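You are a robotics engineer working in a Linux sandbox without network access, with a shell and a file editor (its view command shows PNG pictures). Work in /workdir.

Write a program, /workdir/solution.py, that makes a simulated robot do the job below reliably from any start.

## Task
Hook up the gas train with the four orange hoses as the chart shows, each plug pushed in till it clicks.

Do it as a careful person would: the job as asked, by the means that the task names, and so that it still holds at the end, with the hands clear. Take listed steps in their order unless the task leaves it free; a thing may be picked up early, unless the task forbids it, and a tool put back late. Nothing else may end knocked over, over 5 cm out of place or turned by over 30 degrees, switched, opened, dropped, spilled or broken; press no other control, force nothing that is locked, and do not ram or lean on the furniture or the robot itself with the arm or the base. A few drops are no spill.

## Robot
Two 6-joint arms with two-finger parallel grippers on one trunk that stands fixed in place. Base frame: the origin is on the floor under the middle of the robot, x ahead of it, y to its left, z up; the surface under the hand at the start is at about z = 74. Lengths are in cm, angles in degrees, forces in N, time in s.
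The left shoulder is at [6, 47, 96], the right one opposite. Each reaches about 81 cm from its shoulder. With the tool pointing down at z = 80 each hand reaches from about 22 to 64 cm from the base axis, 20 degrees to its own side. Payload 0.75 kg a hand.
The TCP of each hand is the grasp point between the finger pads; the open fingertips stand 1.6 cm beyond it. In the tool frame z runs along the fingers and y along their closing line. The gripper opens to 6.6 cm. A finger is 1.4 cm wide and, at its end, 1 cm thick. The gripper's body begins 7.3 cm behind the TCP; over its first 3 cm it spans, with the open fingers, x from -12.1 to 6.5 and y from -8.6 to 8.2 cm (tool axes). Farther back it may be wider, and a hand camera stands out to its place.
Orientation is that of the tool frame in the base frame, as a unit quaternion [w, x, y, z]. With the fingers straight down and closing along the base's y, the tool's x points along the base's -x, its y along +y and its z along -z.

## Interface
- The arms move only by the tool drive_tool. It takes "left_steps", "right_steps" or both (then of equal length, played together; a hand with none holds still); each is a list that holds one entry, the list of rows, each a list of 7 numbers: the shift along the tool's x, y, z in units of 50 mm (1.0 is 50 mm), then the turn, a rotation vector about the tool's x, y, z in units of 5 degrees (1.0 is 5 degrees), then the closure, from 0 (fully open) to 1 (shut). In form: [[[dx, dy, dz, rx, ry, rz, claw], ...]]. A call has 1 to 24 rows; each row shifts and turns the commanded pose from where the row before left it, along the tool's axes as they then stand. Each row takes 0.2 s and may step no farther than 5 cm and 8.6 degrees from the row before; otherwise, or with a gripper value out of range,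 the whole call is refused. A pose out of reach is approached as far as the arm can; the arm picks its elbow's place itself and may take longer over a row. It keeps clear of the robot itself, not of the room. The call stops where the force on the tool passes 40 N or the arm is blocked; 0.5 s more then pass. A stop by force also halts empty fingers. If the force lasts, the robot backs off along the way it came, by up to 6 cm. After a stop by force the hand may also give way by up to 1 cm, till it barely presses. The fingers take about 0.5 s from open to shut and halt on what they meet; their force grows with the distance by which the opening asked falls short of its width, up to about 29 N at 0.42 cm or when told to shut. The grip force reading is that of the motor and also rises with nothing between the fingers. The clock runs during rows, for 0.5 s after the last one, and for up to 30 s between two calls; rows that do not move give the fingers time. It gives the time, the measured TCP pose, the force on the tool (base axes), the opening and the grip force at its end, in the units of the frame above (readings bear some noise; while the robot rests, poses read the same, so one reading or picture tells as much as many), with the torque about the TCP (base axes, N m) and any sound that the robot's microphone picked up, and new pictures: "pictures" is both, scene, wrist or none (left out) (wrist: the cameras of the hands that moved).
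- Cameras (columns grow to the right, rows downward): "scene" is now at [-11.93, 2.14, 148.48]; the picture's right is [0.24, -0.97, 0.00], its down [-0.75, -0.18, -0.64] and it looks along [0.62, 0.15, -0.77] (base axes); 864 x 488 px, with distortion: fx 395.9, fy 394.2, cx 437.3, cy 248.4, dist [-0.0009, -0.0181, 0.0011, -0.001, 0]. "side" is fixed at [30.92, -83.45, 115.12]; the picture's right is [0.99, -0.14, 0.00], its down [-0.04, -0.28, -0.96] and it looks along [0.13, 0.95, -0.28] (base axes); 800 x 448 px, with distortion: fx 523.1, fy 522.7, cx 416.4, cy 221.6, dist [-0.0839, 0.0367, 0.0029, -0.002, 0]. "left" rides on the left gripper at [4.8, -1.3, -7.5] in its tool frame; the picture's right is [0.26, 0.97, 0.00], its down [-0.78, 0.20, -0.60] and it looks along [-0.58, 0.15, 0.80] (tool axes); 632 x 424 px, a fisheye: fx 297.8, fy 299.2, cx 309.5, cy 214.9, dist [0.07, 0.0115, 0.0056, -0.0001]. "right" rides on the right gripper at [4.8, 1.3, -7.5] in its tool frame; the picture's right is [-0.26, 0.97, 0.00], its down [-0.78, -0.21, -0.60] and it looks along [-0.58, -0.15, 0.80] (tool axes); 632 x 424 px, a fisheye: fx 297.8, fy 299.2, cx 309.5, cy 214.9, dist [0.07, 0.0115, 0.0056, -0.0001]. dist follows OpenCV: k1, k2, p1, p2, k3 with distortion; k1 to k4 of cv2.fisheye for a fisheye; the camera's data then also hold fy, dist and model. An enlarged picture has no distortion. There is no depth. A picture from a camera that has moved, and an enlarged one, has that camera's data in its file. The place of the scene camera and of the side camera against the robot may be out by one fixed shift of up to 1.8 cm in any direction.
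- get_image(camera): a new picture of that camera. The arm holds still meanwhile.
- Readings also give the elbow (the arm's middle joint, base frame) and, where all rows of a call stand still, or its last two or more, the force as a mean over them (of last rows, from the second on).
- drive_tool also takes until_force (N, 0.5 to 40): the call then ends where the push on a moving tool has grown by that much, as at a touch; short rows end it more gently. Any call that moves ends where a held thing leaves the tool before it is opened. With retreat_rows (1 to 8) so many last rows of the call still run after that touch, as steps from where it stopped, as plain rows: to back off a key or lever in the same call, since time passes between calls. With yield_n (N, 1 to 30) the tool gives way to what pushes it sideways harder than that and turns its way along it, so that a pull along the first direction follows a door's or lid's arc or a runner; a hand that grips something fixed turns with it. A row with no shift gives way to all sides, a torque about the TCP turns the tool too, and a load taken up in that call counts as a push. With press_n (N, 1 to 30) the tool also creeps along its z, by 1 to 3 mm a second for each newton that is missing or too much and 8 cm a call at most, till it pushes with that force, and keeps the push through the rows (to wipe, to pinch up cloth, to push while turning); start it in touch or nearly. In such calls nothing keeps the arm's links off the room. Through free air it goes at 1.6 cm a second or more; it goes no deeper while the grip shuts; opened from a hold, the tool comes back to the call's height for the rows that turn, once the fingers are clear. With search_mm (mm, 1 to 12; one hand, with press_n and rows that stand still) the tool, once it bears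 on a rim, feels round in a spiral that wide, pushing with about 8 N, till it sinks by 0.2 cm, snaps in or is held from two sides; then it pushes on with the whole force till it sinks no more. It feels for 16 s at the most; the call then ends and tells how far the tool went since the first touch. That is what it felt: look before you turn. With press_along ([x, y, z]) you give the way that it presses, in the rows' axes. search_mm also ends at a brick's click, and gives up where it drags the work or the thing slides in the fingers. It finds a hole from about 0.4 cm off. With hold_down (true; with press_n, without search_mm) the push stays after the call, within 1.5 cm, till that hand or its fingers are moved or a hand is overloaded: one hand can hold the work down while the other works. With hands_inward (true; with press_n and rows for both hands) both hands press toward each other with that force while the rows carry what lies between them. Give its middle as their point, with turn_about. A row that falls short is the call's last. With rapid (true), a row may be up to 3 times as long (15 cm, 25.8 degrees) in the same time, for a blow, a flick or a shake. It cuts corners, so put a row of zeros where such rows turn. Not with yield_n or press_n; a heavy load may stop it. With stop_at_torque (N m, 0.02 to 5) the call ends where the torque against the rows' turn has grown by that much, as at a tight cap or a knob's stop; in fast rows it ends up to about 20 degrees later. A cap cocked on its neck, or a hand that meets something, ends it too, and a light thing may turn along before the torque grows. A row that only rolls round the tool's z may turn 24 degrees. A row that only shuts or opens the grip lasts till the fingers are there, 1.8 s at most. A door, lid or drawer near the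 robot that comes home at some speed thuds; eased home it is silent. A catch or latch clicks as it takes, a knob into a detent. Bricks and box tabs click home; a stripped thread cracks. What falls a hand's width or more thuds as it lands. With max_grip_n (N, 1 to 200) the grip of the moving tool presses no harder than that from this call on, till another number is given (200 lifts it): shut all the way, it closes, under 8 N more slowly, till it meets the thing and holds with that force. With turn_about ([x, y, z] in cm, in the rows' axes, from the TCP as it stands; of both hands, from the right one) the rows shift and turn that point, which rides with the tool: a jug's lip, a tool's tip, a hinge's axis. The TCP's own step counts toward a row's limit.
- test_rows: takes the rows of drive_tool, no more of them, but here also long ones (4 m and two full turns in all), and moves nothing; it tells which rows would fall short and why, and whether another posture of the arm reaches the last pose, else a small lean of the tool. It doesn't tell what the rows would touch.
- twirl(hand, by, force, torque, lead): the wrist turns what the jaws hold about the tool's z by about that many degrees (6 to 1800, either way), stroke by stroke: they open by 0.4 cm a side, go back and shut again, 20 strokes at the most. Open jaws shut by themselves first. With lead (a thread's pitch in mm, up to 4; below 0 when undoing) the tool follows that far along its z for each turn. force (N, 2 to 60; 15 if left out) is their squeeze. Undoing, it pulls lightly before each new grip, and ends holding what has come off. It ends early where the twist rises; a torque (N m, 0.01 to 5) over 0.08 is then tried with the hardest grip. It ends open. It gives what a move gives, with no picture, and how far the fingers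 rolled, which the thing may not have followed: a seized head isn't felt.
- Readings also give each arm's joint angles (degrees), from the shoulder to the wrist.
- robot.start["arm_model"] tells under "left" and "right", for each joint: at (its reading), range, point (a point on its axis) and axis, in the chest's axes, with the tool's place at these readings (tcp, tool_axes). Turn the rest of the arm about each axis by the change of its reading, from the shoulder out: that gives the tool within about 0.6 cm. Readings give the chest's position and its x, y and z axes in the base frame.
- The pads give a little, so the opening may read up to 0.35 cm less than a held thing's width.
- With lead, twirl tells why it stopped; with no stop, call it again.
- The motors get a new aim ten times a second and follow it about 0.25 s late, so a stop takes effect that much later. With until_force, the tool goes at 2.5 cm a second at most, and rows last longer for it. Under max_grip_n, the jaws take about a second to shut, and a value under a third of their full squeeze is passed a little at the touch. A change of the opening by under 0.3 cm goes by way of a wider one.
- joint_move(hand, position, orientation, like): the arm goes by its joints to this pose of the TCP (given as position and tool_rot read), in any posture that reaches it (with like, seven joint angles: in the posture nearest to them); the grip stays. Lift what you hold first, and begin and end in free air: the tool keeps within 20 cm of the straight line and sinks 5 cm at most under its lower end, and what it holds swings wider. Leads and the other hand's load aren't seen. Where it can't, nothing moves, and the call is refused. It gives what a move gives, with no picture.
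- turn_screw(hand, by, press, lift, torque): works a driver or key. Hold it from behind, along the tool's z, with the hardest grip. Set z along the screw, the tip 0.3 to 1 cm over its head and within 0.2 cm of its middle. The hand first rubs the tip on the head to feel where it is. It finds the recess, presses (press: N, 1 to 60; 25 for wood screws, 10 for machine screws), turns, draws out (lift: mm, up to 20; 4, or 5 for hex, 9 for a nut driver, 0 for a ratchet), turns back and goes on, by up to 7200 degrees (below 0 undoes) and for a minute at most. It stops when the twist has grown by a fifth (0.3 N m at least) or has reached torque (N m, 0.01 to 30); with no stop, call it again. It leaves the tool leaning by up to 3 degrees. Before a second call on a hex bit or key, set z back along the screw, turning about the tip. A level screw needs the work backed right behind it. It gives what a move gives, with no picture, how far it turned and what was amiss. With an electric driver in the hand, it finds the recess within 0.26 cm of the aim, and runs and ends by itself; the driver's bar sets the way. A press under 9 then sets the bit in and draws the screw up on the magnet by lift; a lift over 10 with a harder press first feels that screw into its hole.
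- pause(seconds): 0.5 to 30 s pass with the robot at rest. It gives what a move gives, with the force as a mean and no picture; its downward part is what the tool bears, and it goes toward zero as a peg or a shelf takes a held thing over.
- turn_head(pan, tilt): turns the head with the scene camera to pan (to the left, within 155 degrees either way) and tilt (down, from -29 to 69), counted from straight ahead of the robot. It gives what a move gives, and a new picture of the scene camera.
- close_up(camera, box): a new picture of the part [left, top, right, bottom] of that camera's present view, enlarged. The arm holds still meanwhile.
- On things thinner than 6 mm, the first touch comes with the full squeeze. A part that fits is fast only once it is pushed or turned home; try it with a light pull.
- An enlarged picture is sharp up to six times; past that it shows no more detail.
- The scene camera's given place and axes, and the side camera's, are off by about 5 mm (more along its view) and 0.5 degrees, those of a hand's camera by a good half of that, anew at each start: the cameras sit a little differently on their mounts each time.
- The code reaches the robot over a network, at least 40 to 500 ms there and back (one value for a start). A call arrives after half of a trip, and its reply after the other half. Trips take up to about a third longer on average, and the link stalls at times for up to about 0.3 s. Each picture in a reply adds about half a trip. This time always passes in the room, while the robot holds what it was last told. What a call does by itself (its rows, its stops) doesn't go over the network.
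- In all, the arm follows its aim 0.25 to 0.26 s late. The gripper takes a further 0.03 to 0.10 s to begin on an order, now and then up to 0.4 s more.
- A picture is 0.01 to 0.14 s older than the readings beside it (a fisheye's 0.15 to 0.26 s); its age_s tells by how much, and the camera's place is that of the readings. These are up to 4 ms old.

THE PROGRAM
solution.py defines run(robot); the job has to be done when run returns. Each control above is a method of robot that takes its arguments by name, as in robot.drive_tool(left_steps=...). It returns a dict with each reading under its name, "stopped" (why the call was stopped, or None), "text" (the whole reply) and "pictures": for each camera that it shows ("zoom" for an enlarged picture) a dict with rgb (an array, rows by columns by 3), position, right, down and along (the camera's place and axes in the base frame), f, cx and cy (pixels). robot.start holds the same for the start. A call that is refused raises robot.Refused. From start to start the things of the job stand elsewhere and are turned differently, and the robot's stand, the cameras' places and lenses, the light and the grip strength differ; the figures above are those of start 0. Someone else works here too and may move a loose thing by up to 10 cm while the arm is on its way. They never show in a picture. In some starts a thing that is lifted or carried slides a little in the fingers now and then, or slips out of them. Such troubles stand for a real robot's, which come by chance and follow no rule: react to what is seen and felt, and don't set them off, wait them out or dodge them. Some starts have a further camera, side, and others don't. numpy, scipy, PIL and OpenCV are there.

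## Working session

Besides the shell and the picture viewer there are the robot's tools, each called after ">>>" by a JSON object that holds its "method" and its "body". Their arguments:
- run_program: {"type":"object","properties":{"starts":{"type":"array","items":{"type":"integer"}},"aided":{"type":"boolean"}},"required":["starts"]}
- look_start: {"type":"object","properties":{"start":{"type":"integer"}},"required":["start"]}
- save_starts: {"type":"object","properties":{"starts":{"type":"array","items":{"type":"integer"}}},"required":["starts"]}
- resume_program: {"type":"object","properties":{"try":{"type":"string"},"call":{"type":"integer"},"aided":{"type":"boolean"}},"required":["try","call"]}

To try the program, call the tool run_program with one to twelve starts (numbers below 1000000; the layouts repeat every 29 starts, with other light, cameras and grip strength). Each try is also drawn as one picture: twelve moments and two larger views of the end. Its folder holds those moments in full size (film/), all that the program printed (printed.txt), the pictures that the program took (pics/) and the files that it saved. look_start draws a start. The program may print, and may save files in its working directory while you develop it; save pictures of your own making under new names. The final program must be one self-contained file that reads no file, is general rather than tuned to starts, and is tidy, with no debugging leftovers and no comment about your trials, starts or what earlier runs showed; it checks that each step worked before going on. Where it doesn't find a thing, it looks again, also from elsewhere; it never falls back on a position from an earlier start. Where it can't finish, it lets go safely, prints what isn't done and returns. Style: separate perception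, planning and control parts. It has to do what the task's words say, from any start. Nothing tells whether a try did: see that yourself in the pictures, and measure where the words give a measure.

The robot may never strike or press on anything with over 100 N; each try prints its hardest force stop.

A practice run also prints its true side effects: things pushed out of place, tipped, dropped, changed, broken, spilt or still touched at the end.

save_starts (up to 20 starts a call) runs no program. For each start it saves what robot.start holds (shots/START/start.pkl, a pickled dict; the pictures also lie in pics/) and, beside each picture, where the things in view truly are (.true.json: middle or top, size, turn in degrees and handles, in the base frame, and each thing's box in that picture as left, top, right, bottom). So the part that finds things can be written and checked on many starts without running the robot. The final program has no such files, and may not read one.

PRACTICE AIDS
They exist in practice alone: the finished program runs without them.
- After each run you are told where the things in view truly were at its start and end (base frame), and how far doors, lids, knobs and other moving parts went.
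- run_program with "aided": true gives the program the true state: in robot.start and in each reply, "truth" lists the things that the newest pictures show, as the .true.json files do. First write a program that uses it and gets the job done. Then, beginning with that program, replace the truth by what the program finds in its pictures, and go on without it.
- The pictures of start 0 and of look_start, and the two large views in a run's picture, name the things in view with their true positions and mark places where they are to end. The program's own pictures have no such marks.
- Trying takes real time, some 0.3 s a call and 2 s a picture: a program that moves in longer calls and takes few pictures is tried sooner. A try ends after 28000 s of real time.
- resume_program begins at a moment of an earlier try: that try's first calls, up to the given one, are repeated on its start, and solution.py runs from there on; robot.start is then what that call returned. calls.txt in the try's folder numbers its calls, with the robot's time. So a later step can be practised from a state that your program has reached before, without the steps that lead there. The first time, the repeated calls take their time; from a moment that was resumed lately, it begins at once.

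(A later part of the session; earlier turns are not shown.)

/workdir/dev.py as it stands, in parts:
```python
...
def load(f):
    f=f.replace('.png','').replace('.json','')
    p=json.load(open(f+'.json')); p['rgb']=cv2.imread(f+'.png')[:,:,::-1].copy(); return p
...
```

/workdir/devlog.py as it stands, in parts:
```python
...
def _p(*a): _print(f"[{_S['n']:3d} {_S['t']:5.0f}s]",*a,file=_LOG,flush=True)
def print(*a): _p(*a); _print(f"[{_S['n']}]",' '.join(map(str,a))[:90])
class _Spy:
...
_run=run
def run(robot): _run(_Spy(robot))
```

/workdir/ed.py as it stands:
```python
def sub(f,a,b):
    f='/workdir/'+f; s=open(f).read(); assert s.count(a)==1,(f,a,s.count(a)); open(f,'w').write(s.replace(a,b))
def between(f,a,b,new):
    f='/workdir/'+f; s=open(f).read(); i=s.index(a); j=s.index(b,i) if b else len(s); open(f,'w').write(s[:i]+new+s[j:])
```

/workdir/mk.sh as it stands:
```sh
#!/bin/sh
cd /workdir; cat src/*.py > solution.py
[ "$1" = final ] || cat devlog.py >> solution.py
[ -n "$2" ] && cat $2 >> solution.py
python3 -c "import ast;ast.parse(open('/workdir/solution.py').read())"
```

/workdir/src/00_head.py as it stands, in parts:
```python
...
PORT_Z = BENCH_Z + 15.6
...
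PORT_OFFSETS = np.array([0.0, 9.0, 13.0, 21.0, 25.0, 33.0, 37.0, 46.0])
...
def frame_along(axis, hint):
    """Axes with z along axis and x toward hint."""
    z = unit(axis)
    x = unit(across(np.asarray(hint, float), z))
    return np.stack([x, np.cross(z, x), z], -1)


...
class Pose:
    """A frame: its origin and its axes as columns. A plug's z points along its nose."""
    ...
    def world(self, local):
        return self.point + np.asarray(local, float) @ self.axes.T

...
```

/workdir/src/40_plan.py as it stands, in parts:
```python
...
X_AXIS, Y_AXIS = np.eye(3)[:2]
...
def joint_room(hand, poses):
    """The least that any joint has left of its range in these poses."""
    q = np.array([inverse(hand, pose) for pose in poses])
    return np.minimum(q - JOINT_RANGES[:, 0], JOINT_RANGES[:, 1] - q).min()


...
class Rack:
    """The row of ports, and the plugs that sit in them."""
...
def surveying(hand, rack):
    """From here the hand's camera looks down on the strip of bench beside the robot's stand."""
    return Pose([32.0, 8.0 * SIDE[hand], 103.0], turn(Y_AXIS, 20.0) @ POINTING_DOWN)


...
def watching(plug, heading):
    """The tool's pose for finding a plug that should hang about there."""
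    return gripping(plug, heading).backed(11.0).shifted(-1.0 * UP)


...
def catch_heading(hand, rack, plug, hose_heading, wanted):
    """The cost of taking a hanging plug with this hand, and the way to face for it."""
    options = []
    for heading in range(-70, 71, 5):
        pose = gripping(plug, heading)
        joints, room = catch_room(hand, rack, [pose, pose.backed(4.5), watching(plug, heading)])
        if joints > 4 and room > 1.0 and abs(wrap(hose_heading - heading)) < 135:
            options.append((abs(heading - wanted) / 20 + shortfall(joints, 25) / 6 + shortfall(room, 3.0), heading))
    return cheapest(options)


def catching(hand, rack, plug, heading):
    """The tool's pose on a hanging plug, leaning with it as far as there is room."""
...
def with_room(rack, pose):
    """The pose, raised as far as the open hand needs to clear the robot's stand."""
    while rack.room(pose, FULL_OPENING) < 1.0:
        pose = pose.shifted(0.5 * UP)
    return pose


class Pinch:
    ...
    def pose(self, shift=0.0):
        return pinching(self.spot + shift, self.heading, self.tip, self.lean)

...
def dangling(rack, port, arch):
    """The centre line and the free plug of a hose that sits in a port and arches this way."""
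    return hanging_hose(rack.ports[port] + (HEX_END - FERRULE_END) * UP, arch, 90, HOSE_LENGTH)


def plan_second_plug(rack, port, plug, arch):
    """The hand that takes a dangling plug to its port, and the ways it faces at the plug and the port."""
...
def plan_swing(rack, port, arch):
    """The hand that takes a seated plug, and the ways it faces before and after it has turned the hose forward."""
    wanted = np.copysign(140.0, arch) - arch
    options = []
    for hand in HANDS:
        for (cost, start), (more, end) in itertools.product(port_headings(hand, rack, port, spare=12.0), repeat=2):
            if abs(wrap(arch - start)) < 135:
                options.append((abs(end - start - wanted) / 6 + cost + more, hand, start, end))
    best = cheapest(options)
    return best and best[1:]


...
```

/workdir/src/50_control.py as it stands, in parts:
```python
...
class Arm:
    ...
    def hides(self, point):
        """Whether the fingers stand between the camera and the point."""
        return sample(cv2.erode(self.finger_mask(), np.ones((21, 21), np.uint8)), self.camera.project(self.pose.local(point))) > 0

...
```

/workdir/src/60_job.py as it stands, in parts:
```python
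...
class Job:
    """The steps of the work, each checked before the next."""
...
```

>>> {"method": "run_program", "body": {"starts": [12,2,3,9,10,11,13,14], "aided": true}}

```text
start 12: the program crashed; ended at 45 s after 24 calls; force stops 0; side effects: gt hose1 is still touched; picture: runs/027_start12/film.png
truly, at the start (base frame, cm): orange hose middle [32.9, 8.3, 74.4]; hose plug middle [31.2, 23.7, 74.7], turned -174.0 degrees; hose plug middle [34.6, -7.1, 74.7], turned -174.0 degrees; orange hose middle [30.0, -2.0, 74.4]; hose plug middle [31.6, 13.4, 74.7], turned 174.0 degrees; hose plug middle [28.4, -17.4, 74.7], turned 174.0 degrees; orange hose middle [23.9, 3.8, 74.4]; hose plug middle [24.0, 19.3, 74.7], turned 180.0 degrees; hose plug middle [23.8, -11.7, 74.7], turned 180.0 degrees; orange hose middle [20.4, -4.5, 74.4]; hose plug middle [22.4, 10.9, 74.7], turned 173.0 degrees; hose plug middle [18.5, -19.8, 74.7], turned 173.0 degrees; ampoule case middle [28.5, 42.0, 74.9], turned -10.0 degrees
truly, at the end (base frame, cm): orange hose middle [32.9, 8.3, 74.4]; hose plug middle [31.2, 23.7, 74.7], turned -174.0 degrees; hose plug middle [34.6, -7.1, 74.7], turned -174.0 degrees; orange hose middle [21.6, 2.3, 99.9]; hose plug middle [13.2, 11.8, 98.0], turned 77.0 degrees; hose plug middle [28.5, -5.1, 90.3], turned -5.0 degrees; orange hose middle [23.9, 3.8, 74.4]; hose plug middle [24.0, 19.3, 74.7], turned 180.0 degrees; hose plug middle [23.8, -11.7, 74.7], turned 180.0 degrees; orange hose middle [20.4, -4.5, 74.4]; hose plug middle [22.4, 10.9, 74.7], turned 173.0 degrees; hose plug middle [18.5, -19.8, 74.7], turned 173.0 degrees
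truly, parts that move: brown mailer right inner wall turns from 90 (shut) to 0 (open) degrees: 0 at the start, 0 to 0 on the way, 0 at the end; brown mailer right wall top turns from 90 (shut) to 0 (open) degrees: 0 at the start, 0 to 0 on the way, 0 at the end; brown mailer right outer wall turns from 90 (shut) to 0 (open) degrees: -0 at the start, -0 to -0 on the way, -0 at the end
Traceback (most recent call last):
  File "solution.py", line 1807, in run
    def run(robot): _run(_Spy(robot))
                    ~~~~^^^^^^^^^^^^^
  File "solution.py", line 1732, in run
    Job(robot).work()
    ~~~~~~~~~~~~~~~^^
  File "solution.py", line 1721, in work
    elif setbacks > self.SETBACKS_ALLOWED or not self.next_step():
                                                 ~~~~~~~~~~~~~~^^
  File "solution.py", line 1710, in next_step
    self.begin_link(view)
    ~~~~~~~~~~~~~~~^^^^^^
  File "solution.py", line 1781, in g
    r=f(*a,**k)
  File "solution.py", line 1665, in begin_link
    held = self.hand_over(plan)
  File "solution.py", line 1781, in g
    r=f(*a,**k)
  File "solution.py", line 1533, in hand_over
    held = self.take_plug(taker, self.spot_hanging_plug(taker, plug, plan.heading, line), plan.heading)
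                                 ~~~~~~~~~~~~~~~~~~~~~~^^^^^^^^^^^^^^^^^^^^^^^^^^^^^^^^^
  File "solution.py", line 1781, in g
    r=f(*a,**k)
  File "solution.py", line 1503, in spot_hanging_plug
    plug = self.look_for_plug(arm, guess, radius)
  File "solution.py", line 1491, in look_for_plug
    if plug and plug.point[2] > BENCH_Z + 2.0 and plug.axis[2] < -0.65 and not arm.hides(plug.point):
                                                                               ~~~~~~~~~^^^^^^^^^^^^
  File "solution.py", line 1358, in hides
    return sample(cv2.erode(self.finger_mask(), np.ones((21, 21), np.uint8)), self.camera.project(self.pose.local(point))) > 0
           ~~~~~~^^^^^^^^^^^^^^^^^^^^^^^^^^^^^^^^^^^^^^^^^^^^^^^^^^^^^^^^^^^^^^^^^^^^^^^^^^^^^^^^^^^^^^^^^^^^^^^^^^^^^^^^^
  File "solution.py", line 198, in sample
    return values.reshape(*np.shape(pixels)[:-1], *image.shape[2:])
           ~~~~~~~~~~~~~~^^^^^^^^^^^^^^^^^^^^^^^^^^^^^^^^^^^^^^^^^^
TypeError: reshape() takes exactly 1 argument (0 given)

start 2: the program crashed; ended at 51 s after 24 calls; force stops 0; side effects: gt hose1 is still touched; picture: runs/027_start2/film.png
truly, at the start (base frame, cm): orange hose middle [35.3, -11.6, 74.7]; hose plug middle [37.3, 3.8, 74.8], turned 175.0 degrees; hose plug middle [32.8, -26.9, 74.8], turned 170.0 degrees; orange hose middle [30.0, -3.1, 74.9]; hose plug middle [31.3, 12.3, 74.8], turned 177.0 degrees; hose plug middle [27.3, -18.3, 74.8], turned 162.0 degrees; orange hose middle [34.6, -21.3, 74.4]; hose plug middle [28.8, -6.9, 74.7], turned -157.0 degrees; hose plug middle [40.2, -35.8, 74.7], turned -159.0 degrees; orange hose middle [28.1, -14.2, 74.4]; hose plug middle [25.8, 1.1, 74.7], turned -171.0 degrees; hose plug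 middle [30.5, -29.5, 74.7], turned -171.0 degrees; ampoule case middle [33.5, 37.0, 74.9], turned -10.0 degrees
truly, at the end (base frame, cm): orange hose middle [35.3, -11.6, 74.7]; hose plug middle [37.3, 3.8, 74.8], turned 175.0 degrees; hose plug middle [32.8, -26.9, 74.8], turned 170.0 degrees; orange hose middle [28.2, 1.4, 102.2]; hose plug middle [21.4, 12.4, 102.6], turned 39.0 degrees; hose plug middle [32.9, -6.1, 91.2], turned 15.0 degrees; orange hose middle [34.6, -21.3, 74.4]; hose plug middle [28.8, -7.0, 74.7], turned -157.0 degrees; hose plug middle [40.2, -35.8, 74.7], turned -159.0 degrees; orange hose middle [28.1, -14.2, 74.4]; hose plug middle [25.8, 1.1, 74.7], turned -171.0 degrees; hose plug middle [30.5, -29.5, 74.7], turned -171.0 degrees; ampoule case middle [33.5, 37.0, 74.9], turned -10.0 degrees
truly, parts that move: brown mailer right inner wall turns from 90 (shut) to 0 (open) degrees: 0 at the start, 0 to 0 on the way, 0 at the end; brown mailer right wall top turns from 90 (shut) to 0 (open) degrees: 0 at the start, 0 to 0 on the way, 0 at the end; brown mailer right front ear turns from 90 (shut) to 0 (open) degrees: -0 at the start, -0 to -0 on the way, -0 at the end
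Traceback (most recent call last):
  File "solution.py", line 1807, in run
    def run(robot): _run(_Spy(robot))
                    ~~~~^^^^^^^^^^^^^
  File "solution.py", line 1732, in run
    Job(robot).work()
    ~~~~~~~~~~~~~~~^^
  File "solution.py", line 1721, in work
    elif setbacks > self.SETBACKS_ALLOWED or not self.next_step():
                                                 ~~~~~~~~~~~~~~^^
  File "solution.py", line 1710, in next_step
    self.begin_link(view)
    ~~~~~~~~~~~~~~~^^^^^^
  File "solution.py", line 1781, in g
    r=f(*a,**k)
  File "solution.py", line 1665, in begin_link
    held = self.hand_over(plan)
  File "solution.py", line 1781, in g
    r=f(*a,**k)
  File "solution.py", line 1533, in hand_over
    held = self.take_plug(taker, self.spot_hanging_plug(taker, plug, plan.heading, line), plan.heading)
                                 ~~~~~~~~~~~~~~~~~~~~~~^^^^^^^^^^^^^^^^^^^^^^^^^^^^^^^^^
  File "solution.py", line 1781, in g
    r=f(*a,**k)
  File "solution.py", line 1503, in spot_hanging_plug
    plug = self.look_for_plug(arm, guess, radius)
  File "solution.py", line 1491, in look_for_plug
    if plug and plug.point[2] > BENCH_Z + 2.0 and plug.axis[2] < -0.65 and not arm.hides(plug.point):
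                                                                               ~~~~~~~~~^^^^^^^^^^^^
  File "solution.py", line 1358, in hides
    return sample(cv2.erode(self.finger_mask(), np.ones((21, 21), np.uint8)), self.camera.project(self.pose.local(point))) > 0
           ~~~~~~^^^^^^^^^^^^^^^^^^^^^^^^^^^^^^^^^^^^^^^^^^^^^^^^^^^^^^^^^^^^^^^^^^^^^^^^^^^^^^^^^^^^^^^^^^^^^^^^^^^^^^^^^
  File "solution.py", line 198, in sample
    return values.reshape(*np.shape(pixels)[:-1], *image.shape[2:])
           ~~~~~~~~~~~~~~^^^^^^^^^^^^^^^^^^^^^^^^^^^^^^^^^^^^^^^^^^
TypeError: reshape() takes exactly 1 argument (0 given)

start 3: the program crashed; ended at 50 s after 24 calls; force stops 0; side effects: gt hose2 is still touched; picture: runs/027_start3/film.png
truly, at the start (base frame, cm): orange hose middle [44.3, 11.5, 74.4]; hose plug middle [45.2, 27.0, 74.7], turned 177.0 degrees; hose plug middle [43.4, -4.0, 74.7], turned 177.0 degrees; orange hose middle [39.1, 3.2, 74.4]; hose plug middle [39.0, 18.7, 74.7], turned -179.0 degrees; hose plug middle [39.4, -12.3, 74.7], turned -179.0 degrees; orange hose middle [34.0, 5.2, 74.4]; hose plug middle [33.3, 20.7, 74.7], turned -178.0 degrees; hose plug middle [34.6, -10.3, 74.7], turned -178.0 degrees; orange hose middle [28.5, 5.8, 74.4]; hose plug middle [29.2, 21.3, 74.7], turned 177.0 degrees; hose plug middle [27.9, -9.6, 74.7], turned 177.0 degrees; ampoule case middle [38.5, 47.0, 74.9], turned -10.0 degrees
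truly, at the end (base frame, cm): orange hose middle [44.3, 11.5, 74.4]; hose plug middle [45.2, 27.0, 74.7], turned 177.0 degrees; hose plug middle [43.4, -4.0, 74.7], turned 177.0 degrees; orange hose middle [39.1, 3.2, 74.4]; hose plug middle [39.0, 18.7, 74.7], turned -179.0 degrees; hose plug middle [39.4, -12.3, 74.7], turned -179.0 degrees; orange hose middle [33.6, -2.8, 99.1]; hose plug middle [38.5, 1.4, 85.8], turned 29.0 degrees; hose plug middle [25.4, -11.1, 104.0], turned -91.0 degrees; orange hose middle [28.5, 5.8, 74.4]; hose plug middle [29.2, 21.3, 74.7], turned 177.0 degrees; hose plug middle [27.9, -9.6, 74.7], turned 177.0 degrees
truly, parts that move: brown mailer right inner wall turns from 90 (shut) to 0 (open) degrees: 0 at the start, 0 to 0 on the way, 0 at the end; brown mailer right wall top turns from 90 (shut) to 0 (open) degrees: 0 at the start, 0 to 0 on the way, 0 at the end; brown mailer right front ear turns from 90 (shut) to 0 (open) degrees: -0 at the start, -0 to -0 on the way, -0 at the end
Traceback (most recent call last):
  File "solution.py", line 1807, in run
    def run(robot): _run(_Spy(robot))
                    ~~~~^^^^^^^^^^^^^
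  File "solution.py", line 1732, in run
    Job(robot).work()
    ~~~~~~~~~~~~~~~^^
  File "solution.py", line 1721, in work
    elif setbacks > self.SETBACKS_ALLOWED or not self.next_step():
                                                 ~~~~~~~~~~~~~~^^
  File "solution.py", line 1710, in next_step
    self.begin_link(view)
    ~~~~~~~~~~~~~~~^^^^^^
  File "solution.py", line 1781, in g
    r=f(*a,**k)
  File "solution.py", line 1665, in begin_link
    held = self.hand_over(plan)
  File "solution.py", line 1781, in g
    r=f(*a,**k)
  File "solution.py", line 1533, in hand_over
    held = self.take_plug(taker, self.spot_hanging_plug(taker, plug, plan.heading, line), plan.heading)
                                 ~~~~~~~~~~~~~~~~~~~~~~^^^^^^^^^^^^^^^^^^^^^^^^^^^^^^^^^
  File "solution.py", line 1781, in g
    r=f(*a,**k)
  File "solution.py", line 1503, in spot_hanging_plug
    plug = self.look_for_plug(arm, guess, radius)
  File "solution.py", line 1491, in look_for_plug
    if plug and plug.point[2] > BENCH_Z + 2.0 and plug.axis[2] < -0.65 and not arm.hides(plug.point):
                                                                               ~~~~~~~~~^^^^^^^^^^^^
  File "solution.py", line 1358, in hides
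    return sample(cv2.erode(self.finger_mask(), np.ones((21, 21), np.uint8)), self.camera.project(self.pose.local(point))) > 0
           ~~~~~~^^^^^^^^^^^^^^^^^^^^^^^^^^^^^^^^^^^^^^^^^^^^^^^^^^^^^^^^^^^^^^^^^^^^^^^^^^^^^^^^^^^^^^^^^^^^^^^^^^^^^^^^^
  File "solution.py", line 198, in sample
    return values.reshape(*np.shape(pixels)[:-1], *image.shape[2:])
           ~~~~~~~~~~~~~~^^^^^^^^^^^^^^^^^^^^^^^^^^^^^^^^^^^^^^^^^^
TypeError: reshape() takes exactly 1 argument (0 given)

start 9: the program crashed; ended at 53 s after 24 calls; force stops 0; side effects: gt hose1 is still touched; picture: runs/027_start9/film.png
truly, at the start (base frame, cm): orange hose middle [37.3, 16.7, 74.4]; hose plug middle [37.7, 32.2, 74.7], turned 179.0 degrees; hose plug middle [37.0, 1.2, 74.7], turned 179.0 degrees; orange hose middle [34.3, 8.6, 74.4]; hose plug middle [35.2, 24.1, 74.7], turned 177.0 degrees; hose plug middle [33.5, -6.9, 74.7], turned 177.0 degrees; orange hose middle [31.5, 2.0, 74.4]; hose plug middle [30.8, 17.5, 74.7], turned -177.0 degrees; hose plug middle [32.3, -13.4, 74.7], turned -177.0 degrees; orange hose middle [26.5, 0.9, 74.4]; hose plug middle [27.1, 16.4, 74.7], turned 178.0 degrees; hose plug middle [26.0, -14.6, 74.7], turned 178.0 degrees
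truly, at the end (base frame, cm): orange hose middle [37.3, 16.7, 74.4]; hose plug middle [37.7, 32.2, 74.7], turned 179.0 degrees; hose plug middle [37.0, 1.2, 74.7], turned 179.0 degrees; orange hose middle [29.0, 2.2, 100.4]; hose plug middle [21.5, 12.6, 101.0], turned 53.0 degrees; hose plug middle [34.3, -4.8, 89.4], turned 2.0 degrees; orange hose middle [31.5, 2.0, 74.4]; hose plug middle [30.8, 17.5, 74.7], turned -177.0 degrees; hose plug middle [32.3, -13.4, 74.7], turned -176.0 degrees; orange hose middle [26.5, 0.9, 74.4]; hose plug middle [27.1, 16.4, 74.7], turned 178.0 degrees; hose plug middle [26.0, -14.6, 74.7], turned 178.0 degrees
truly, parts that move: brown mailer right inner wall turns from 90 (shut) to 0 (open) degrees: 0 at the start, 0 to 0 on the way, 0 at the end; brown mailer right wall top turns from 90 (shut) to 0 (open) degrees: 0 at the start, 0 to 0 on the way, 0 at the end
Traceback (most recent call last):
  File "solution.py", line 1807, in run
    def run(robot): _run(_Spy(robot))
                    ~~~~^^^^^^^^^^^^^
  File "solution.py", line 1732, in run
    Job(robot).work()
    ~~~~~~~~~~~~~~~^^
  File "solution.py", line 1721, in work
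    elif setbacks > self.SETBACKS_ALLOWED or not self.next_step():
                                                 ~~~~~~~~~~~~~~^^
  File "solution.py", line 1710, in next_step
    self.begin_link(view)
    ~~~~~~~~~~~~~~~^^^^^^
  File "solution.py", line 1781, in g
    r=f(*a,**k)
  File "solution.py", line 1665, in begin_link
    held = self.hand_over(plan)
  File "solution.py", line 1781, in g
    r=f(*a,**k)
  File "solution.py", line 1533, in hand_over
    held = self.take_plug(taker, self.spot_hanging_plug(taker, plug, plan.heading, line), plan.heading)
                                 ~~~~~~~~~~~~~~~~~~~~~~^^^^^^^^^^^^^^^^^^^^^^^^^^^^^^^^^
  File "solution.py", line 1781, in g
    r=f(*a,**k)
  File "solution.py", line 1503, in spot_hanging_plug
    plug = self.look_for_plug(arm, guess, radius)
  File "solution.py", line 1491, in look_for_plug
    if plug and plug.point[2] > BENCH_Z + 2.0 and plug.axis[2] < -0.65 and not arm.hides(plug.point):
                                                                               ~~~~~~~~~^^^^^^^^^^^^
  File "solution.py", line 1358, in hides
    return sample(cv2.erode(self.finger_mask(), np.ones((21, 21), np.uint8)), self.camera.project(self.pose.local(point))) > 0
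           ~~~~~~^^^^^^^^^^^^^^^^^^^^^^^^^^^^^^^^^^^^^^^^^^^^^^^^^^^^^^^^^^^^^^^^^^^^^^^^^^^^^^^^^^^^^^^^^^^^^^^^^^^^^^^^^
  File "solution.py", line 198, in sample
    return values.reshape(*np.shape(pixels)[:-1], *image.shape[2:])
           ~~~~~~~~~~~~~~^^^^^^^^^^^^^^^^^^^^^^^^^^^^^^^^^^^^^^^^^^
TypeError: reshape() takes exactly 1 argument (0 given)

start 10: the program crashed; ended at 48 s after 23 calls; force stops 0; side effects: gt hose1 is still touched; picture: runs/027_start10/film.png
truly, at the start (base frame, cm): orange hose middle [39.7, 17.9, 74.4]; hose plug middle [40.1, 33.4, 74.7], turned 179.0 degrees; hose plug middle [39.4, 2.4, 74.7], turned 179.0 degrees; orange hose middle [34.9, 14.9, 74.4]; hose plug middle [34.2, 30.4, 74.7], turned -178.0 degrees; hose plug middle [35.6, -0.6, 74.7], turned -178.0 degrees; orange hose middle [37.0, 8.1, 74.4]; hose plug middle [36.0, 23.6, 74.7], turned -176.0 degrees; hose plug middle [37.9, -7.4, 74.7], turned -176.0 degrees; orange hose middle [23.5, 7.3, 74.4]; hose plug middle [23.9, 22.8, 74.7], turned 179.0 degrees; hose plug middle [23.1, -8.2, 74.7], turned 179.0 degrees
truly, at the end (base frame, cm): orange hose middle [39.7, 17.9, 74.4]; hose plug middle [40.1, 33.4, 74.7], turned 179.0 degrees; hose plug middle [39.4, 2.4, 74.7], turned 179.0 degrees; orange hose middle [27.1, 5.6, 95.6]; hose plug middle [18.9, 14.4, 90.6], turned 116.0 degrees; hose plug middle [35.3, -2.8, 88.7], turned -30.0 degrees; orange hose middle [37.0, 8.1, 74.4]; hose plug middle [36.1, 23.6, 74.7], turned -177.0 degrees; hose plug middle [37.9, -7.4, 74.7], turned -176.0 degrees; orange hose middle [23.5, 7.3, 74.4]; hose plug middle [23.9, 22.8, 74.7], turned 179.0 degrees; hose plug middle [23.1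, -8.2, 74.7], turned 179.0 degrees
truly, parts that move: brown mailer right inner wall turns from 90 (shut) to 0 (open) degrees: 0 at the start, 0 to 0 on the way, 0 at the end; brown mailer right wall top turns from 90 (shut) to 0 (open) degrees: 0 at the start, 0 to 0 on the way, 0 at the end
Traceback (most recent call last):
  File "solution.py", line 1807, in run
    def run(robot): _run(_Spy(robot))
                    ~~~~^^^^^^^^^^^^^
  File "solution.py", line 1732, in run
    Job(robot).work()
    ~~~~~~~~~~~~~~~^^
  File "solution.py", line 1721, in work
    elif setbacks > self.SETBACKS_ALLOWED or not self.next_step():
                                                 ~~~~~~~~~~~~~~^^
  File "solution.py", line 1710, in next_step
    self.begin_link(view)
    ~~~~~~~~~~~~~~~^^^^^^
  File "solution.py", line 1781, in g
    r=f(*a,**k)
  File "solution.py", line 1665, in begin_link
    held = self.hand_over(plan)
  File "solution.py", line 1781, in g
    r=f(*a,**k)
  File "solution.py", line 1533, in hand_over
    held = self.take_plug(taker, self.spot_hanging_plug(taker, plug, plan.heading, line), plan.heading)
                                 ~~~~~~~~~~~~~~~~~~~~~~^^^^^^^^^^^^^^^^^^^^^^^^^^^^^^^^^
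  File "solution.py", line 1781, in g
    r=f(*a,**k)
  File "solution.py", line 1503, in spot_hanging_plug
    plug = self.look_for_plug(arm, guess, radius)
  File "solution.py", line 1491, in look_for_plug
    if plug and plug.point[2] > BENCH_Z + 2.0 and plug.axis[2] < -0.65 and not arm.hides(plug.point):
                                                                               ~~~~~~~~~^^^^^^^^^^^^
  File "solution.py", line 1358, in hides
    return sample(cv2.erode(self.finger_mask(), np.ones((21, 21), np.uint8)), self.camera.project(self.pose.local(point))) > 0
           ~~~~~~^^^^^^^^^^^^^^^^^^^^^^^^^^^^^^^^^^^^^^^^^^^^^^^^^^^^^^^^^^^^^^^^^^^^^^^^^^^^^^^^^^^^^^^^^^^^^^^^^^^^^^^^^
  File "solution.py", line 198, in sample
    return values.reshape(*np.shape(pixels)[:-1], *image.shape[2:])
           ~~~~~~~~~~~~~~^^^^^^^^^^^^^^^^^^^^^^^^^^^^^^^^^^^^^^^^^^
TypeError: reshape() takes exactly 1 argument (0 given)

start 11: the program crashed; ended at 49 s after 24 calls; force stops 0; side effects: gt hose3 is still touched; picture: runs/027_start11/film.png
truly, at the start (base frame, cm): orange hose middle [44.9, 7.1, 74.4]; hose plug middle [44.7, 22.6, 74.7], turned -179.0 degrees; hose plug middle [45.2, -8.4, 74.7], turned -179.0 degrees; orange hose middle [40.8, -1.0, 74.4]; hose plug middle [40.0, 14.5, 74.7], turned -177.0 degrees; hose plug middle [41.6, -16.4, 74.7], turned -177.0 degrees; orange hose middle [36.0, 10.6, 74.4]; hose plug middle [35.5, 26.1, 74.7], turned -178.0 degrees; hose plug middle [36.5, -4.9, 74.7], turned -178.0 degrees; orange hose middle [30.4, 3.6, 74.4]; hose plug middle [32.9, 18.9, 74.7], turned 171.0 degrees; hose plug middle [28.1, -11.7, 74.7], turned 171.0 degrees; ampoule case middle [38.5, 47.0, 74.9],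 turned -10.0 degrees
truly, at the end (base frame, cm): orange hose middle [44.9, 7.1, 74.4]; hose plug middle [44.7, 22.6, 74.7], turned -179.0 degrees; hose plug middle [45.2, -8.4, 74.7], turned -179.0 degrees; orange hose middle [40.8, -1.0, 74.4]; hose plug middle [40.0, 14.5, 74.7], turned -177.0 degrees; hose plug middle [41.6, -16.4, 74.7], turned -177.0 degrees; orange hose middle [36.0, 10.6, 74.4]; hose plug middle [35.5, 26.1, 74.7], turned -178.0 degrees; hose plug middle [36.5, -4.9, 74.7], turned -178.0 degrees; orange hose middle [33.5, 2.1, 101.1]; hose plug middle [26.3, 12.6, 102.1], turned 52.0 degrees; hose plug middle [38.1, -5.0, 89.7], turned 1.0 degrees
truly, parts that move: brown mailer right inner wall turns from 90 (shut) to 0 (open) degrees: 0 at the start, 0 to 0 on the way, 0 at the end; brown mailer right wall top turns from 90 (shut) to 0 (open) degrees: 0 at the start, 0 to 0 on the way, 0 at the end; brown mailer right front ear turns from 90 (shut) to 0 (open) degrees: -0 at the start, -0 to -0 on the way, -0 at the end
Traceback (most recent call last):
  File "solution.py", line 1807, in run
    def run(robot): _run(_Spy(robot))
                    ~~~~^^^^^^^^^^^^^
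  File "solution.py", line 1732, in run
    Job(robot).work()
    ~~~~~~~~~~~~~~~^^
  File "solution.py", line 1721, in work
    elif setbacks > self.SETBACKS_ALLOWED or not self.next_step():
                                                 ~~~~~~~~~~~~~~^^
  File "solution.py", line 1710, in next_step
    self.begin_link(view)
    ~~~~~~~~~~~~~~~^^^^^^
  File "solution.py", line 1781, in g
    r=f(*a,**k)
  File "solution.py", line 1665, in begin_link
    held = self.hand_over(plan)
  File "solution.py", line 1781, in g
    r=f(*a,**k)
  File "solution.py", line 1533, in hand_over
    held = self.take_plug(taker, self.spot_hanging_plug(taker, plug, plan.heading, line), plan.heading)
                                 ~~~~~~~~~~~~~~~~~~~~~~^^^^^^^^^^^^^^^^^^^^^^^^^^^^^^^^^
  File "solution.py", line 1781, in g
    r=f(*a,**k)
  File "solution.py", line 1503, in spot_hanging_plug
    plug = self.look_for_plug(arm, guess, radius)
  File "solution.py", line 1491, in look_for_plug
    if plug and plug.point[2] > BENCH_Z + 2.0 and plug.axis[2] < -0.65 and not arm.hides(plug.point):
                                                                               ~~~~~~~~~^^^^^^^^^^^^
  File "solution.py", line 1358, in hides
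    return sample(cv2.erode(self.finger_mask(), np.ones((21, 21), np.uint8)), self.camera.project(self.pose.local(point))) > 0
           ~~~~~~^^^^^^^^^^^^^^^^^^^^^^^^^^^^^^^^^^^^^^^^^^^^^^^^^^^^^^^^^^^^^^^^^^^^^^^^^^^^^^^^^^^^^^^^^^^^^^^^^^^^^^^^^
  File "solution.py", line 198, in sample
    return values.reshape(*np.shape(pixels)[:-1], *image.shape[2:])
           ~~~~~~~~~~~~~~^^^^^^^^^^^^^^^^^^^^^^^^^^^^^^^^^^^^^^^^^^
TypeError: reshape() takes exactly 1 argument (0 given)

start 13: the program crashed; ended at 47 s after 23 calls; force stops 0; side effects: gt hose3 is still touched; picture: runs/027_start13/film.png
truly, at the start (base frame, cm): orange hose middle [43.5, 12.6, 74.4]; hose plug middle [42.1, 28.0, 74.7], turned -175.0 degrees; hose plug middle [44.9, -2.8, 74.7], turned -175.0 degrees; orange hose middle [40.8, 4.8, 74.4]; hose plug middle [41.1, 20.3, 74.7], turned 179.0 degrees; hose plug middle [40.5, -10.7, 74.7], turned 179.0 degrees; orange hose middle [33.9, 3.6, 74.4]; hose plug middle [31.1, 18.9, 74.7], turned -169.0 degrees; hose plug middle [36.5, -11.6, 74.7], turned -170.0 degrees; orange hose middle [31.3, -6.7, 74.4]; hose plug middle [26.7, 8.0, 74.7], turned -158.0 degrees; hose plug middle [33.7, -21.9, 74.7], turned -177.0 degrees; ampoule case middle [38.5, 47.0, 74.9], turned -10.0 degrees
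truly, at the end (base frame, cm): orange hose middle [43.5, 12.6, 74.4]; hose plug middle [42.1, 28.0, 74.7], turned -175.0 degrees; hose plug middle [44.9, -2.8, 74.7], turned -175.0 degrees; orange hose middle [40.8, 4.8, 74.4]; hose plug middle [41.1, 20.3, 74.7], turned 179.0 degrees; hose plug middle [40.5, -10.7, 74.7], turned 179.0 degrees; orange hose middle [33.9, 3.6, 74.4]; hose plug middle [31.1, 18.8, 74.7], turned -168.0 degrees; hose plug middle [36.5, -11.6, 74.7], turned -170.0 degrees; orange hose middle [34.3, -1.6, 100.6]; hose plug middle [39.2, 3.3, 87.6], turned -112.0 degrees; hose plug middle [26.1, -10.2, 104.5], turned 0.0 degrees
truly, parts that move: brown mailer right inner wall turns from 90 (shut) to 0 (open) degrees: 0 at the start, 0 to 0 on the way, 0 at the end; brown mailer right wall top turns from 90 (shut) to 0 (open) degrees: 0 at the start, 0 to 0 on the way, 0 at the end; brown mailer right front ear turns from 90 (shut) to 0 (open) degrees: -0 at the start, -0 to -0 on the way, -0 at the end
Traceback (most recent call last):
  File "solution.py", line 1807, in run
    def run(robot): _run(_Spy(robot))
                    ~~~~^^^^^^^^^^^^^
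  File "solution.py", line 1732, in run
    Job(robot).work()
    ~~~~~~~~~~~~~~~^^
  File "solution.py", line 1721, in work
    elif setbacks > self.SETBACKS_ALLOWED or not self.next_step():
                                                 ~~~~~~~~~~~~~~^^
  File "solution.py", line 1710, in next_step
    self.begin_link(view)
    ~~~~~~~~~~~~~~~^^^^^^
  File "solution.py", line 1781, in g
    r=f(*a,**k)
  File "solution.py", line 1665, in begin_link
    held = self.hand_over(plan)
  File "solution.py", line 1781, in g
    r=f(*a,**k)
  File "solution.py", line 1533, in hand_over
    held = self.take_plug(taker, self.spot_hanging_plug(taker, plug, plan.heading, line), plan.heading)
                                 ~~~~~~~~~~~~~~~~~~~~~~^^^^^^^^^^^^^^^^^^^^^^^^^^^^^^^^^
  File "solution.py", line 1781, in g
    r=f(*a,**k)
  File "solution.py", line 1503, in spot_hanging_plug
    plug = self.look_for_plug(arm, guess, radius)
  File "solution.py", line 1491, in look_for_plug
    if plug and plug.point[2] > BENCH_Z + 2.0 and plug.axis[2] < -0.65 and not arm.hides(plug.point):
                                                                               ~~~~~~~~~^^^^^^^^^^^^
  File "solution.py", line 1358, in hides
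    return sample(cv2.erode(self.finger_mask(), np.ones((21, 21), np.uint8)), self.camera.project(self.pose.local(point))) > 0
           ~~~~~~^^^^^^^^^^^^^^^^^^^^^^^^^^^^^^^^^^^^^^^^^^^^^^^^^^^^^^^^^^^^^^^^^^^^^^^^^^^^^^^^^^^^^^^^^^^^^^^^^^^^^^^^^
  File "solution.py", line 198, in sample
    return values.reshape(*np.shape(pixels)[:-1], *image.shape[2:])
           ~~~~~~~~~~~~~~^^^^^^^^^^^^^^^^^^^^^^^^^^^^^^^^^^^^^^^^^^
TypeError: reshape() takes exactly 1 argument (0 given)

start 14: the program crashed; ended at 45 s after 23 calls; force stops 0; side effects: gt hose2 is still touched; picture: runs/027_start14/film.png
truly, at the start (base frame, cm): orange hose middle [43.5, -4.2, 74.4]; hose plug middle [43.0, 11.3, 74.7], turned -178.0 degrees; hose plug middle [44.0, -19.7, 74.7], turned -178.0 degrees; orange hose middle [40.4, 6.3, 74.4]; hose plug middle [42.3, 21.7, 74.7], turned 173.0 degrees; hose plug middle [38.6, -9.1, 74.7], turned 173.0 degrees; orange hose middle [36.7, -3.9, 74.4]; hose plug middle [37.8, 11.6, 74.7], turned 172.0 degrees; hose plug middle [37.5, -19.3, 74.7], turned -174.0 degrees; orange hose middle [33.3, -21.1, 74.4]; hose plug middle [29.5, -6.1, 74.7], turned -167.0 degrees; hose plug middle [37.4, -36.0, 74.7], turned -166.0 degrees; ampoule case middle [38.5, 37.0, 74.9], turned -10.0 degrees
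truly, at the end (base frame, cm): orange hose middle [43.5, -4.2, 74.4]; hose plug middle [43.0, 11.3, 74.7], turned -178.0 degrees; hose plug middle [44.0, -19.7, 74.7], turned -178.0 degrees; orange hose middle [40.4, 6.3, 74.4]; hose plug middle [42.3, 21.7, 74.7], turned 173.0 degrees; hose plug middle [38.6, -9.1, 74.7], turned 173.0 degrees; orange hose middle [32.2, 2.3, 100.0]; hose plug middle [24.6, 12.4, 102.5], turned -18.0 degrees; hose plug middle [36.9, -4.4, 88.0], turned 114.0 degrees; orange hose middle [33.3, -21.1, 74.4]; hose plug middle [29.5, -6.1, 74.7], turned -167.0 degrees; hose plug middle [37.4, -36.0, 74.7], turned -166.0 degrees; ampoule case middle [38.5, 37.0, 74.9], turned -10.0 degrees
truly, parts that move: brown mailer right front ear turns from 90 (shut) to 0 (open) degrees: -0 at the start, -0 to -0 on the way, -0 at the end; brown mailer right inner wall turns from 90 (shut) to 0 (open) degrees: 0 at the start, 0 to 0 on the way, 0 at the end; brown mailer right wall top turns from 90 (shut) to 0 (open) degrees: 0 at the start, 0 to 0 on the way, 0 at the end
Traceback (most recent call last):
  File "solution.py", line 1807, in run
    def run(robot): _run(_Spy(robot))
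                    ~~~~^^^^^^^^^^^^^
  File "solution.py", line 1732, in run
    Job(robot).work()
    ~~~~~~~~~~~~~~~^^
  File "solution.py", line 1721, in work
    elif setbacks > self.SETBACKS_ALLOWED or not self.next_step():
                                                 ~~~~~~~~~~~~~~^^
  File "solution.py", line 1710, in next_step
    self.begin_link(view)
    ~~~~~~~~~~~~~~~^^^^^^
  File "solution.py", line 1781, in g
    r=f(*a,**k)
  File "solution.py", line 1665, in begin_link
    held = self.hand_over(plan)
  File "solution.py", line 1781, in g
    r=f(*a,**k)
  File "solution.py", line 1533, in hand_over
    held = self.take_plug(taker, self.spot_hanging_plug(taker, plug, plan.heading, line), plan.heading)
                                 ~~~~~~~~~~~~~~~~~~~~~~^^^^^^^^^^^^^^^^^^^^^^^^^^^^^^^^^
  File "solution.py", line 1781, in g
    r=f(*a,**k)
  File "solution.py", line 1503, in spot_hanging_plug
    plug = self.look_for_plug(arm, guess, radius)
  File "solution.py", line 1491, in look_for_plug
    if plug and plug.point[2] > BENCH_Z + 2.0 and plug.axis[2] < -0.65 and not arm.hides(plug.point):
                                                                               ~~~~~~~~~^^^^^^^^^^^^
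  File "solution.py", line 1358, in hides
    return sample(cv2.erode(self.finger_mask(), np.ones((21, 21), np.uint8)), self.camera.project(self.pose.local(point))) > 0
           ~~~~~~^^^^^^^^^^^^^^^^^^^^^^^^^^^^^^^^^^^^^^^^^^^^^^^^^^^^^^^^^^^^^^^^^^^^^^^^^^^^^^^^^^^^^^^^^^^^^^^^^^^^^^^^^
  File "solution.py", line 198, in sample
    return values.reshape(*np.shape(pixels)[:-1], *image.shape[2:])
           ~~~~~~~~~~~~~~^^^^^^^^^^^^^^^^^^^^^^^^^^^^^^^^^^^^^^^^^^
TypeError: reshape() takes exactly 1 argument (0 given)
```

```bash
cd /workdir; python3 - <<'EOF'
from ed import *
sub('src/00_head.py','''    return values.reshape(*np.shape(pixels)[:-1], *image.shape[2:])''','''    return values.reshape(np.shape(pixels)[:-1] + image.shape[2:])''')
sub('devlog.py','''def run(robot): _run(_Spy(robot))''','''def run(robot):
    try: _run(_Spy(robot))
    except Exception as e:
        import traceback; _p(traceback.format_exc()); print('CRASH',repr(e))''')
EOF
cat > /tmp/a.py <<'EOF'
import sys; sys.path.insert(0,'/workdir')
from dev import *
class R:
    start=pickle.load(open('shots/0/start.pkl','rb')); Refused=KeyError
j=Job(R); a=j.arms['left']; print([bool(a.hides(a.pose.world(p))) for p in ([0,0,5],[0,4.2,-1],[0,9,8],[3,0,5])])
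rack=Rack(np.array([[42.5,20-o,PORT_Z] for o in PORT_OFFSETS]))
print(joint_room('left',[surveying('left',rack)]),joint_room('right',[surveying('right',rack)]),surveying('left',rack).axis)
pl=Pose([29,0,80],frame_along([.3,0,-1],X_AXIS)); print(catching('left',rack,pl,0).axis, with_room(rack,watching(pl,0)).point)
for x in (42.5,47.5):
    rack=Rack(np.array([[x,21-o,PORT_Z] for o in PORT_OFFSETS]))
    for f,s,sg in ((0,2,-1),(3,1,1),(4,5,-1),(5,4,1),(7,6,1)):
        print(x,f,[ (lambda p:p and (p[0][0],)+p[1:])(plan_second_plug(rack,s,dangling(rack,f,sg*a)[1],sg*a)) for a in (115,130,145,160,175)],plan_swing(rack,f,sg*96))
EOF
python3 /tmp/a.py; ./mk.sh dev
```

```text
[False, True, False, False]
16.416105794883165 16.416105794883165 [-0.34  0.   -0.94]
[ 0.87  0.   -0.5 ] [17.49  0.   88.97]
42.5 0 [('l', 10, 0), ('l', 40, 0), ('l', 50, 0), None, None] ('left', 35, -10)
42.5 3 [('l', -10, 0), ('l', -30, 0), ('l', -70, 0), ('l', -70, 0), None] ('left', -25, 15)
42.5 4 [('r', 10, 0), ('r', 30, 0), ('r', 70, 0), ('r', 70, 0), None] ('right', 20, -25)
42.5 5 [('l', -10, -5), ('l', -30, -5), ('r', 70, 0), ('l', -70, -5), None] ('right', -35, 10)
42.5 7 [('r', -10, 0), ('r', -50, 0), ('r', -50, 0), ('r', -70, 0), None] ('right', -35, 5)
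47.5 0 [('l', 0, 0), ('l', 10, 0), ('l', 0, 0), ('l', -5, 0), ('l', 0, 0)] ('left', 35, -5)
47.5 3 [('l', 0, 0), ('l', -10, 0), ('l', 0, 0), ('l', 5, 0), ('l', 0, 0)] ('right', -15, 20)
47.5 4 [('r', 0, 0), ('r', 10, 0), ('r', 0, 0), ('r', -5, 0), ('r', 0, 0)] ('right', 15, -25)
47.5 5 [('r', 0, 0), ('r', -5, 0), ('r', 0, 0), ('r', 5, 0), ('r', 0, 0)] ('right', -35, 10)
47.5 7 [('r', -5, 0), ('r', -10, 0), ('r', 0, 0), ('r', -45, 0), ('r', 0, 0)] ('right', -35, 5)
```

```bash
cd /workdir; python3 - <<'EOF'
from ed import *
sub('src/40_plan.py','for heading in range(-70, 71, 5):','for heading in range(-50, 51, 5):')
sub('src/40_plan.py','np.copysign(140.0, arch)','np.copysign(132.0, arch)')
EOF
./mk.sh dev
```

```text
(no output)
```

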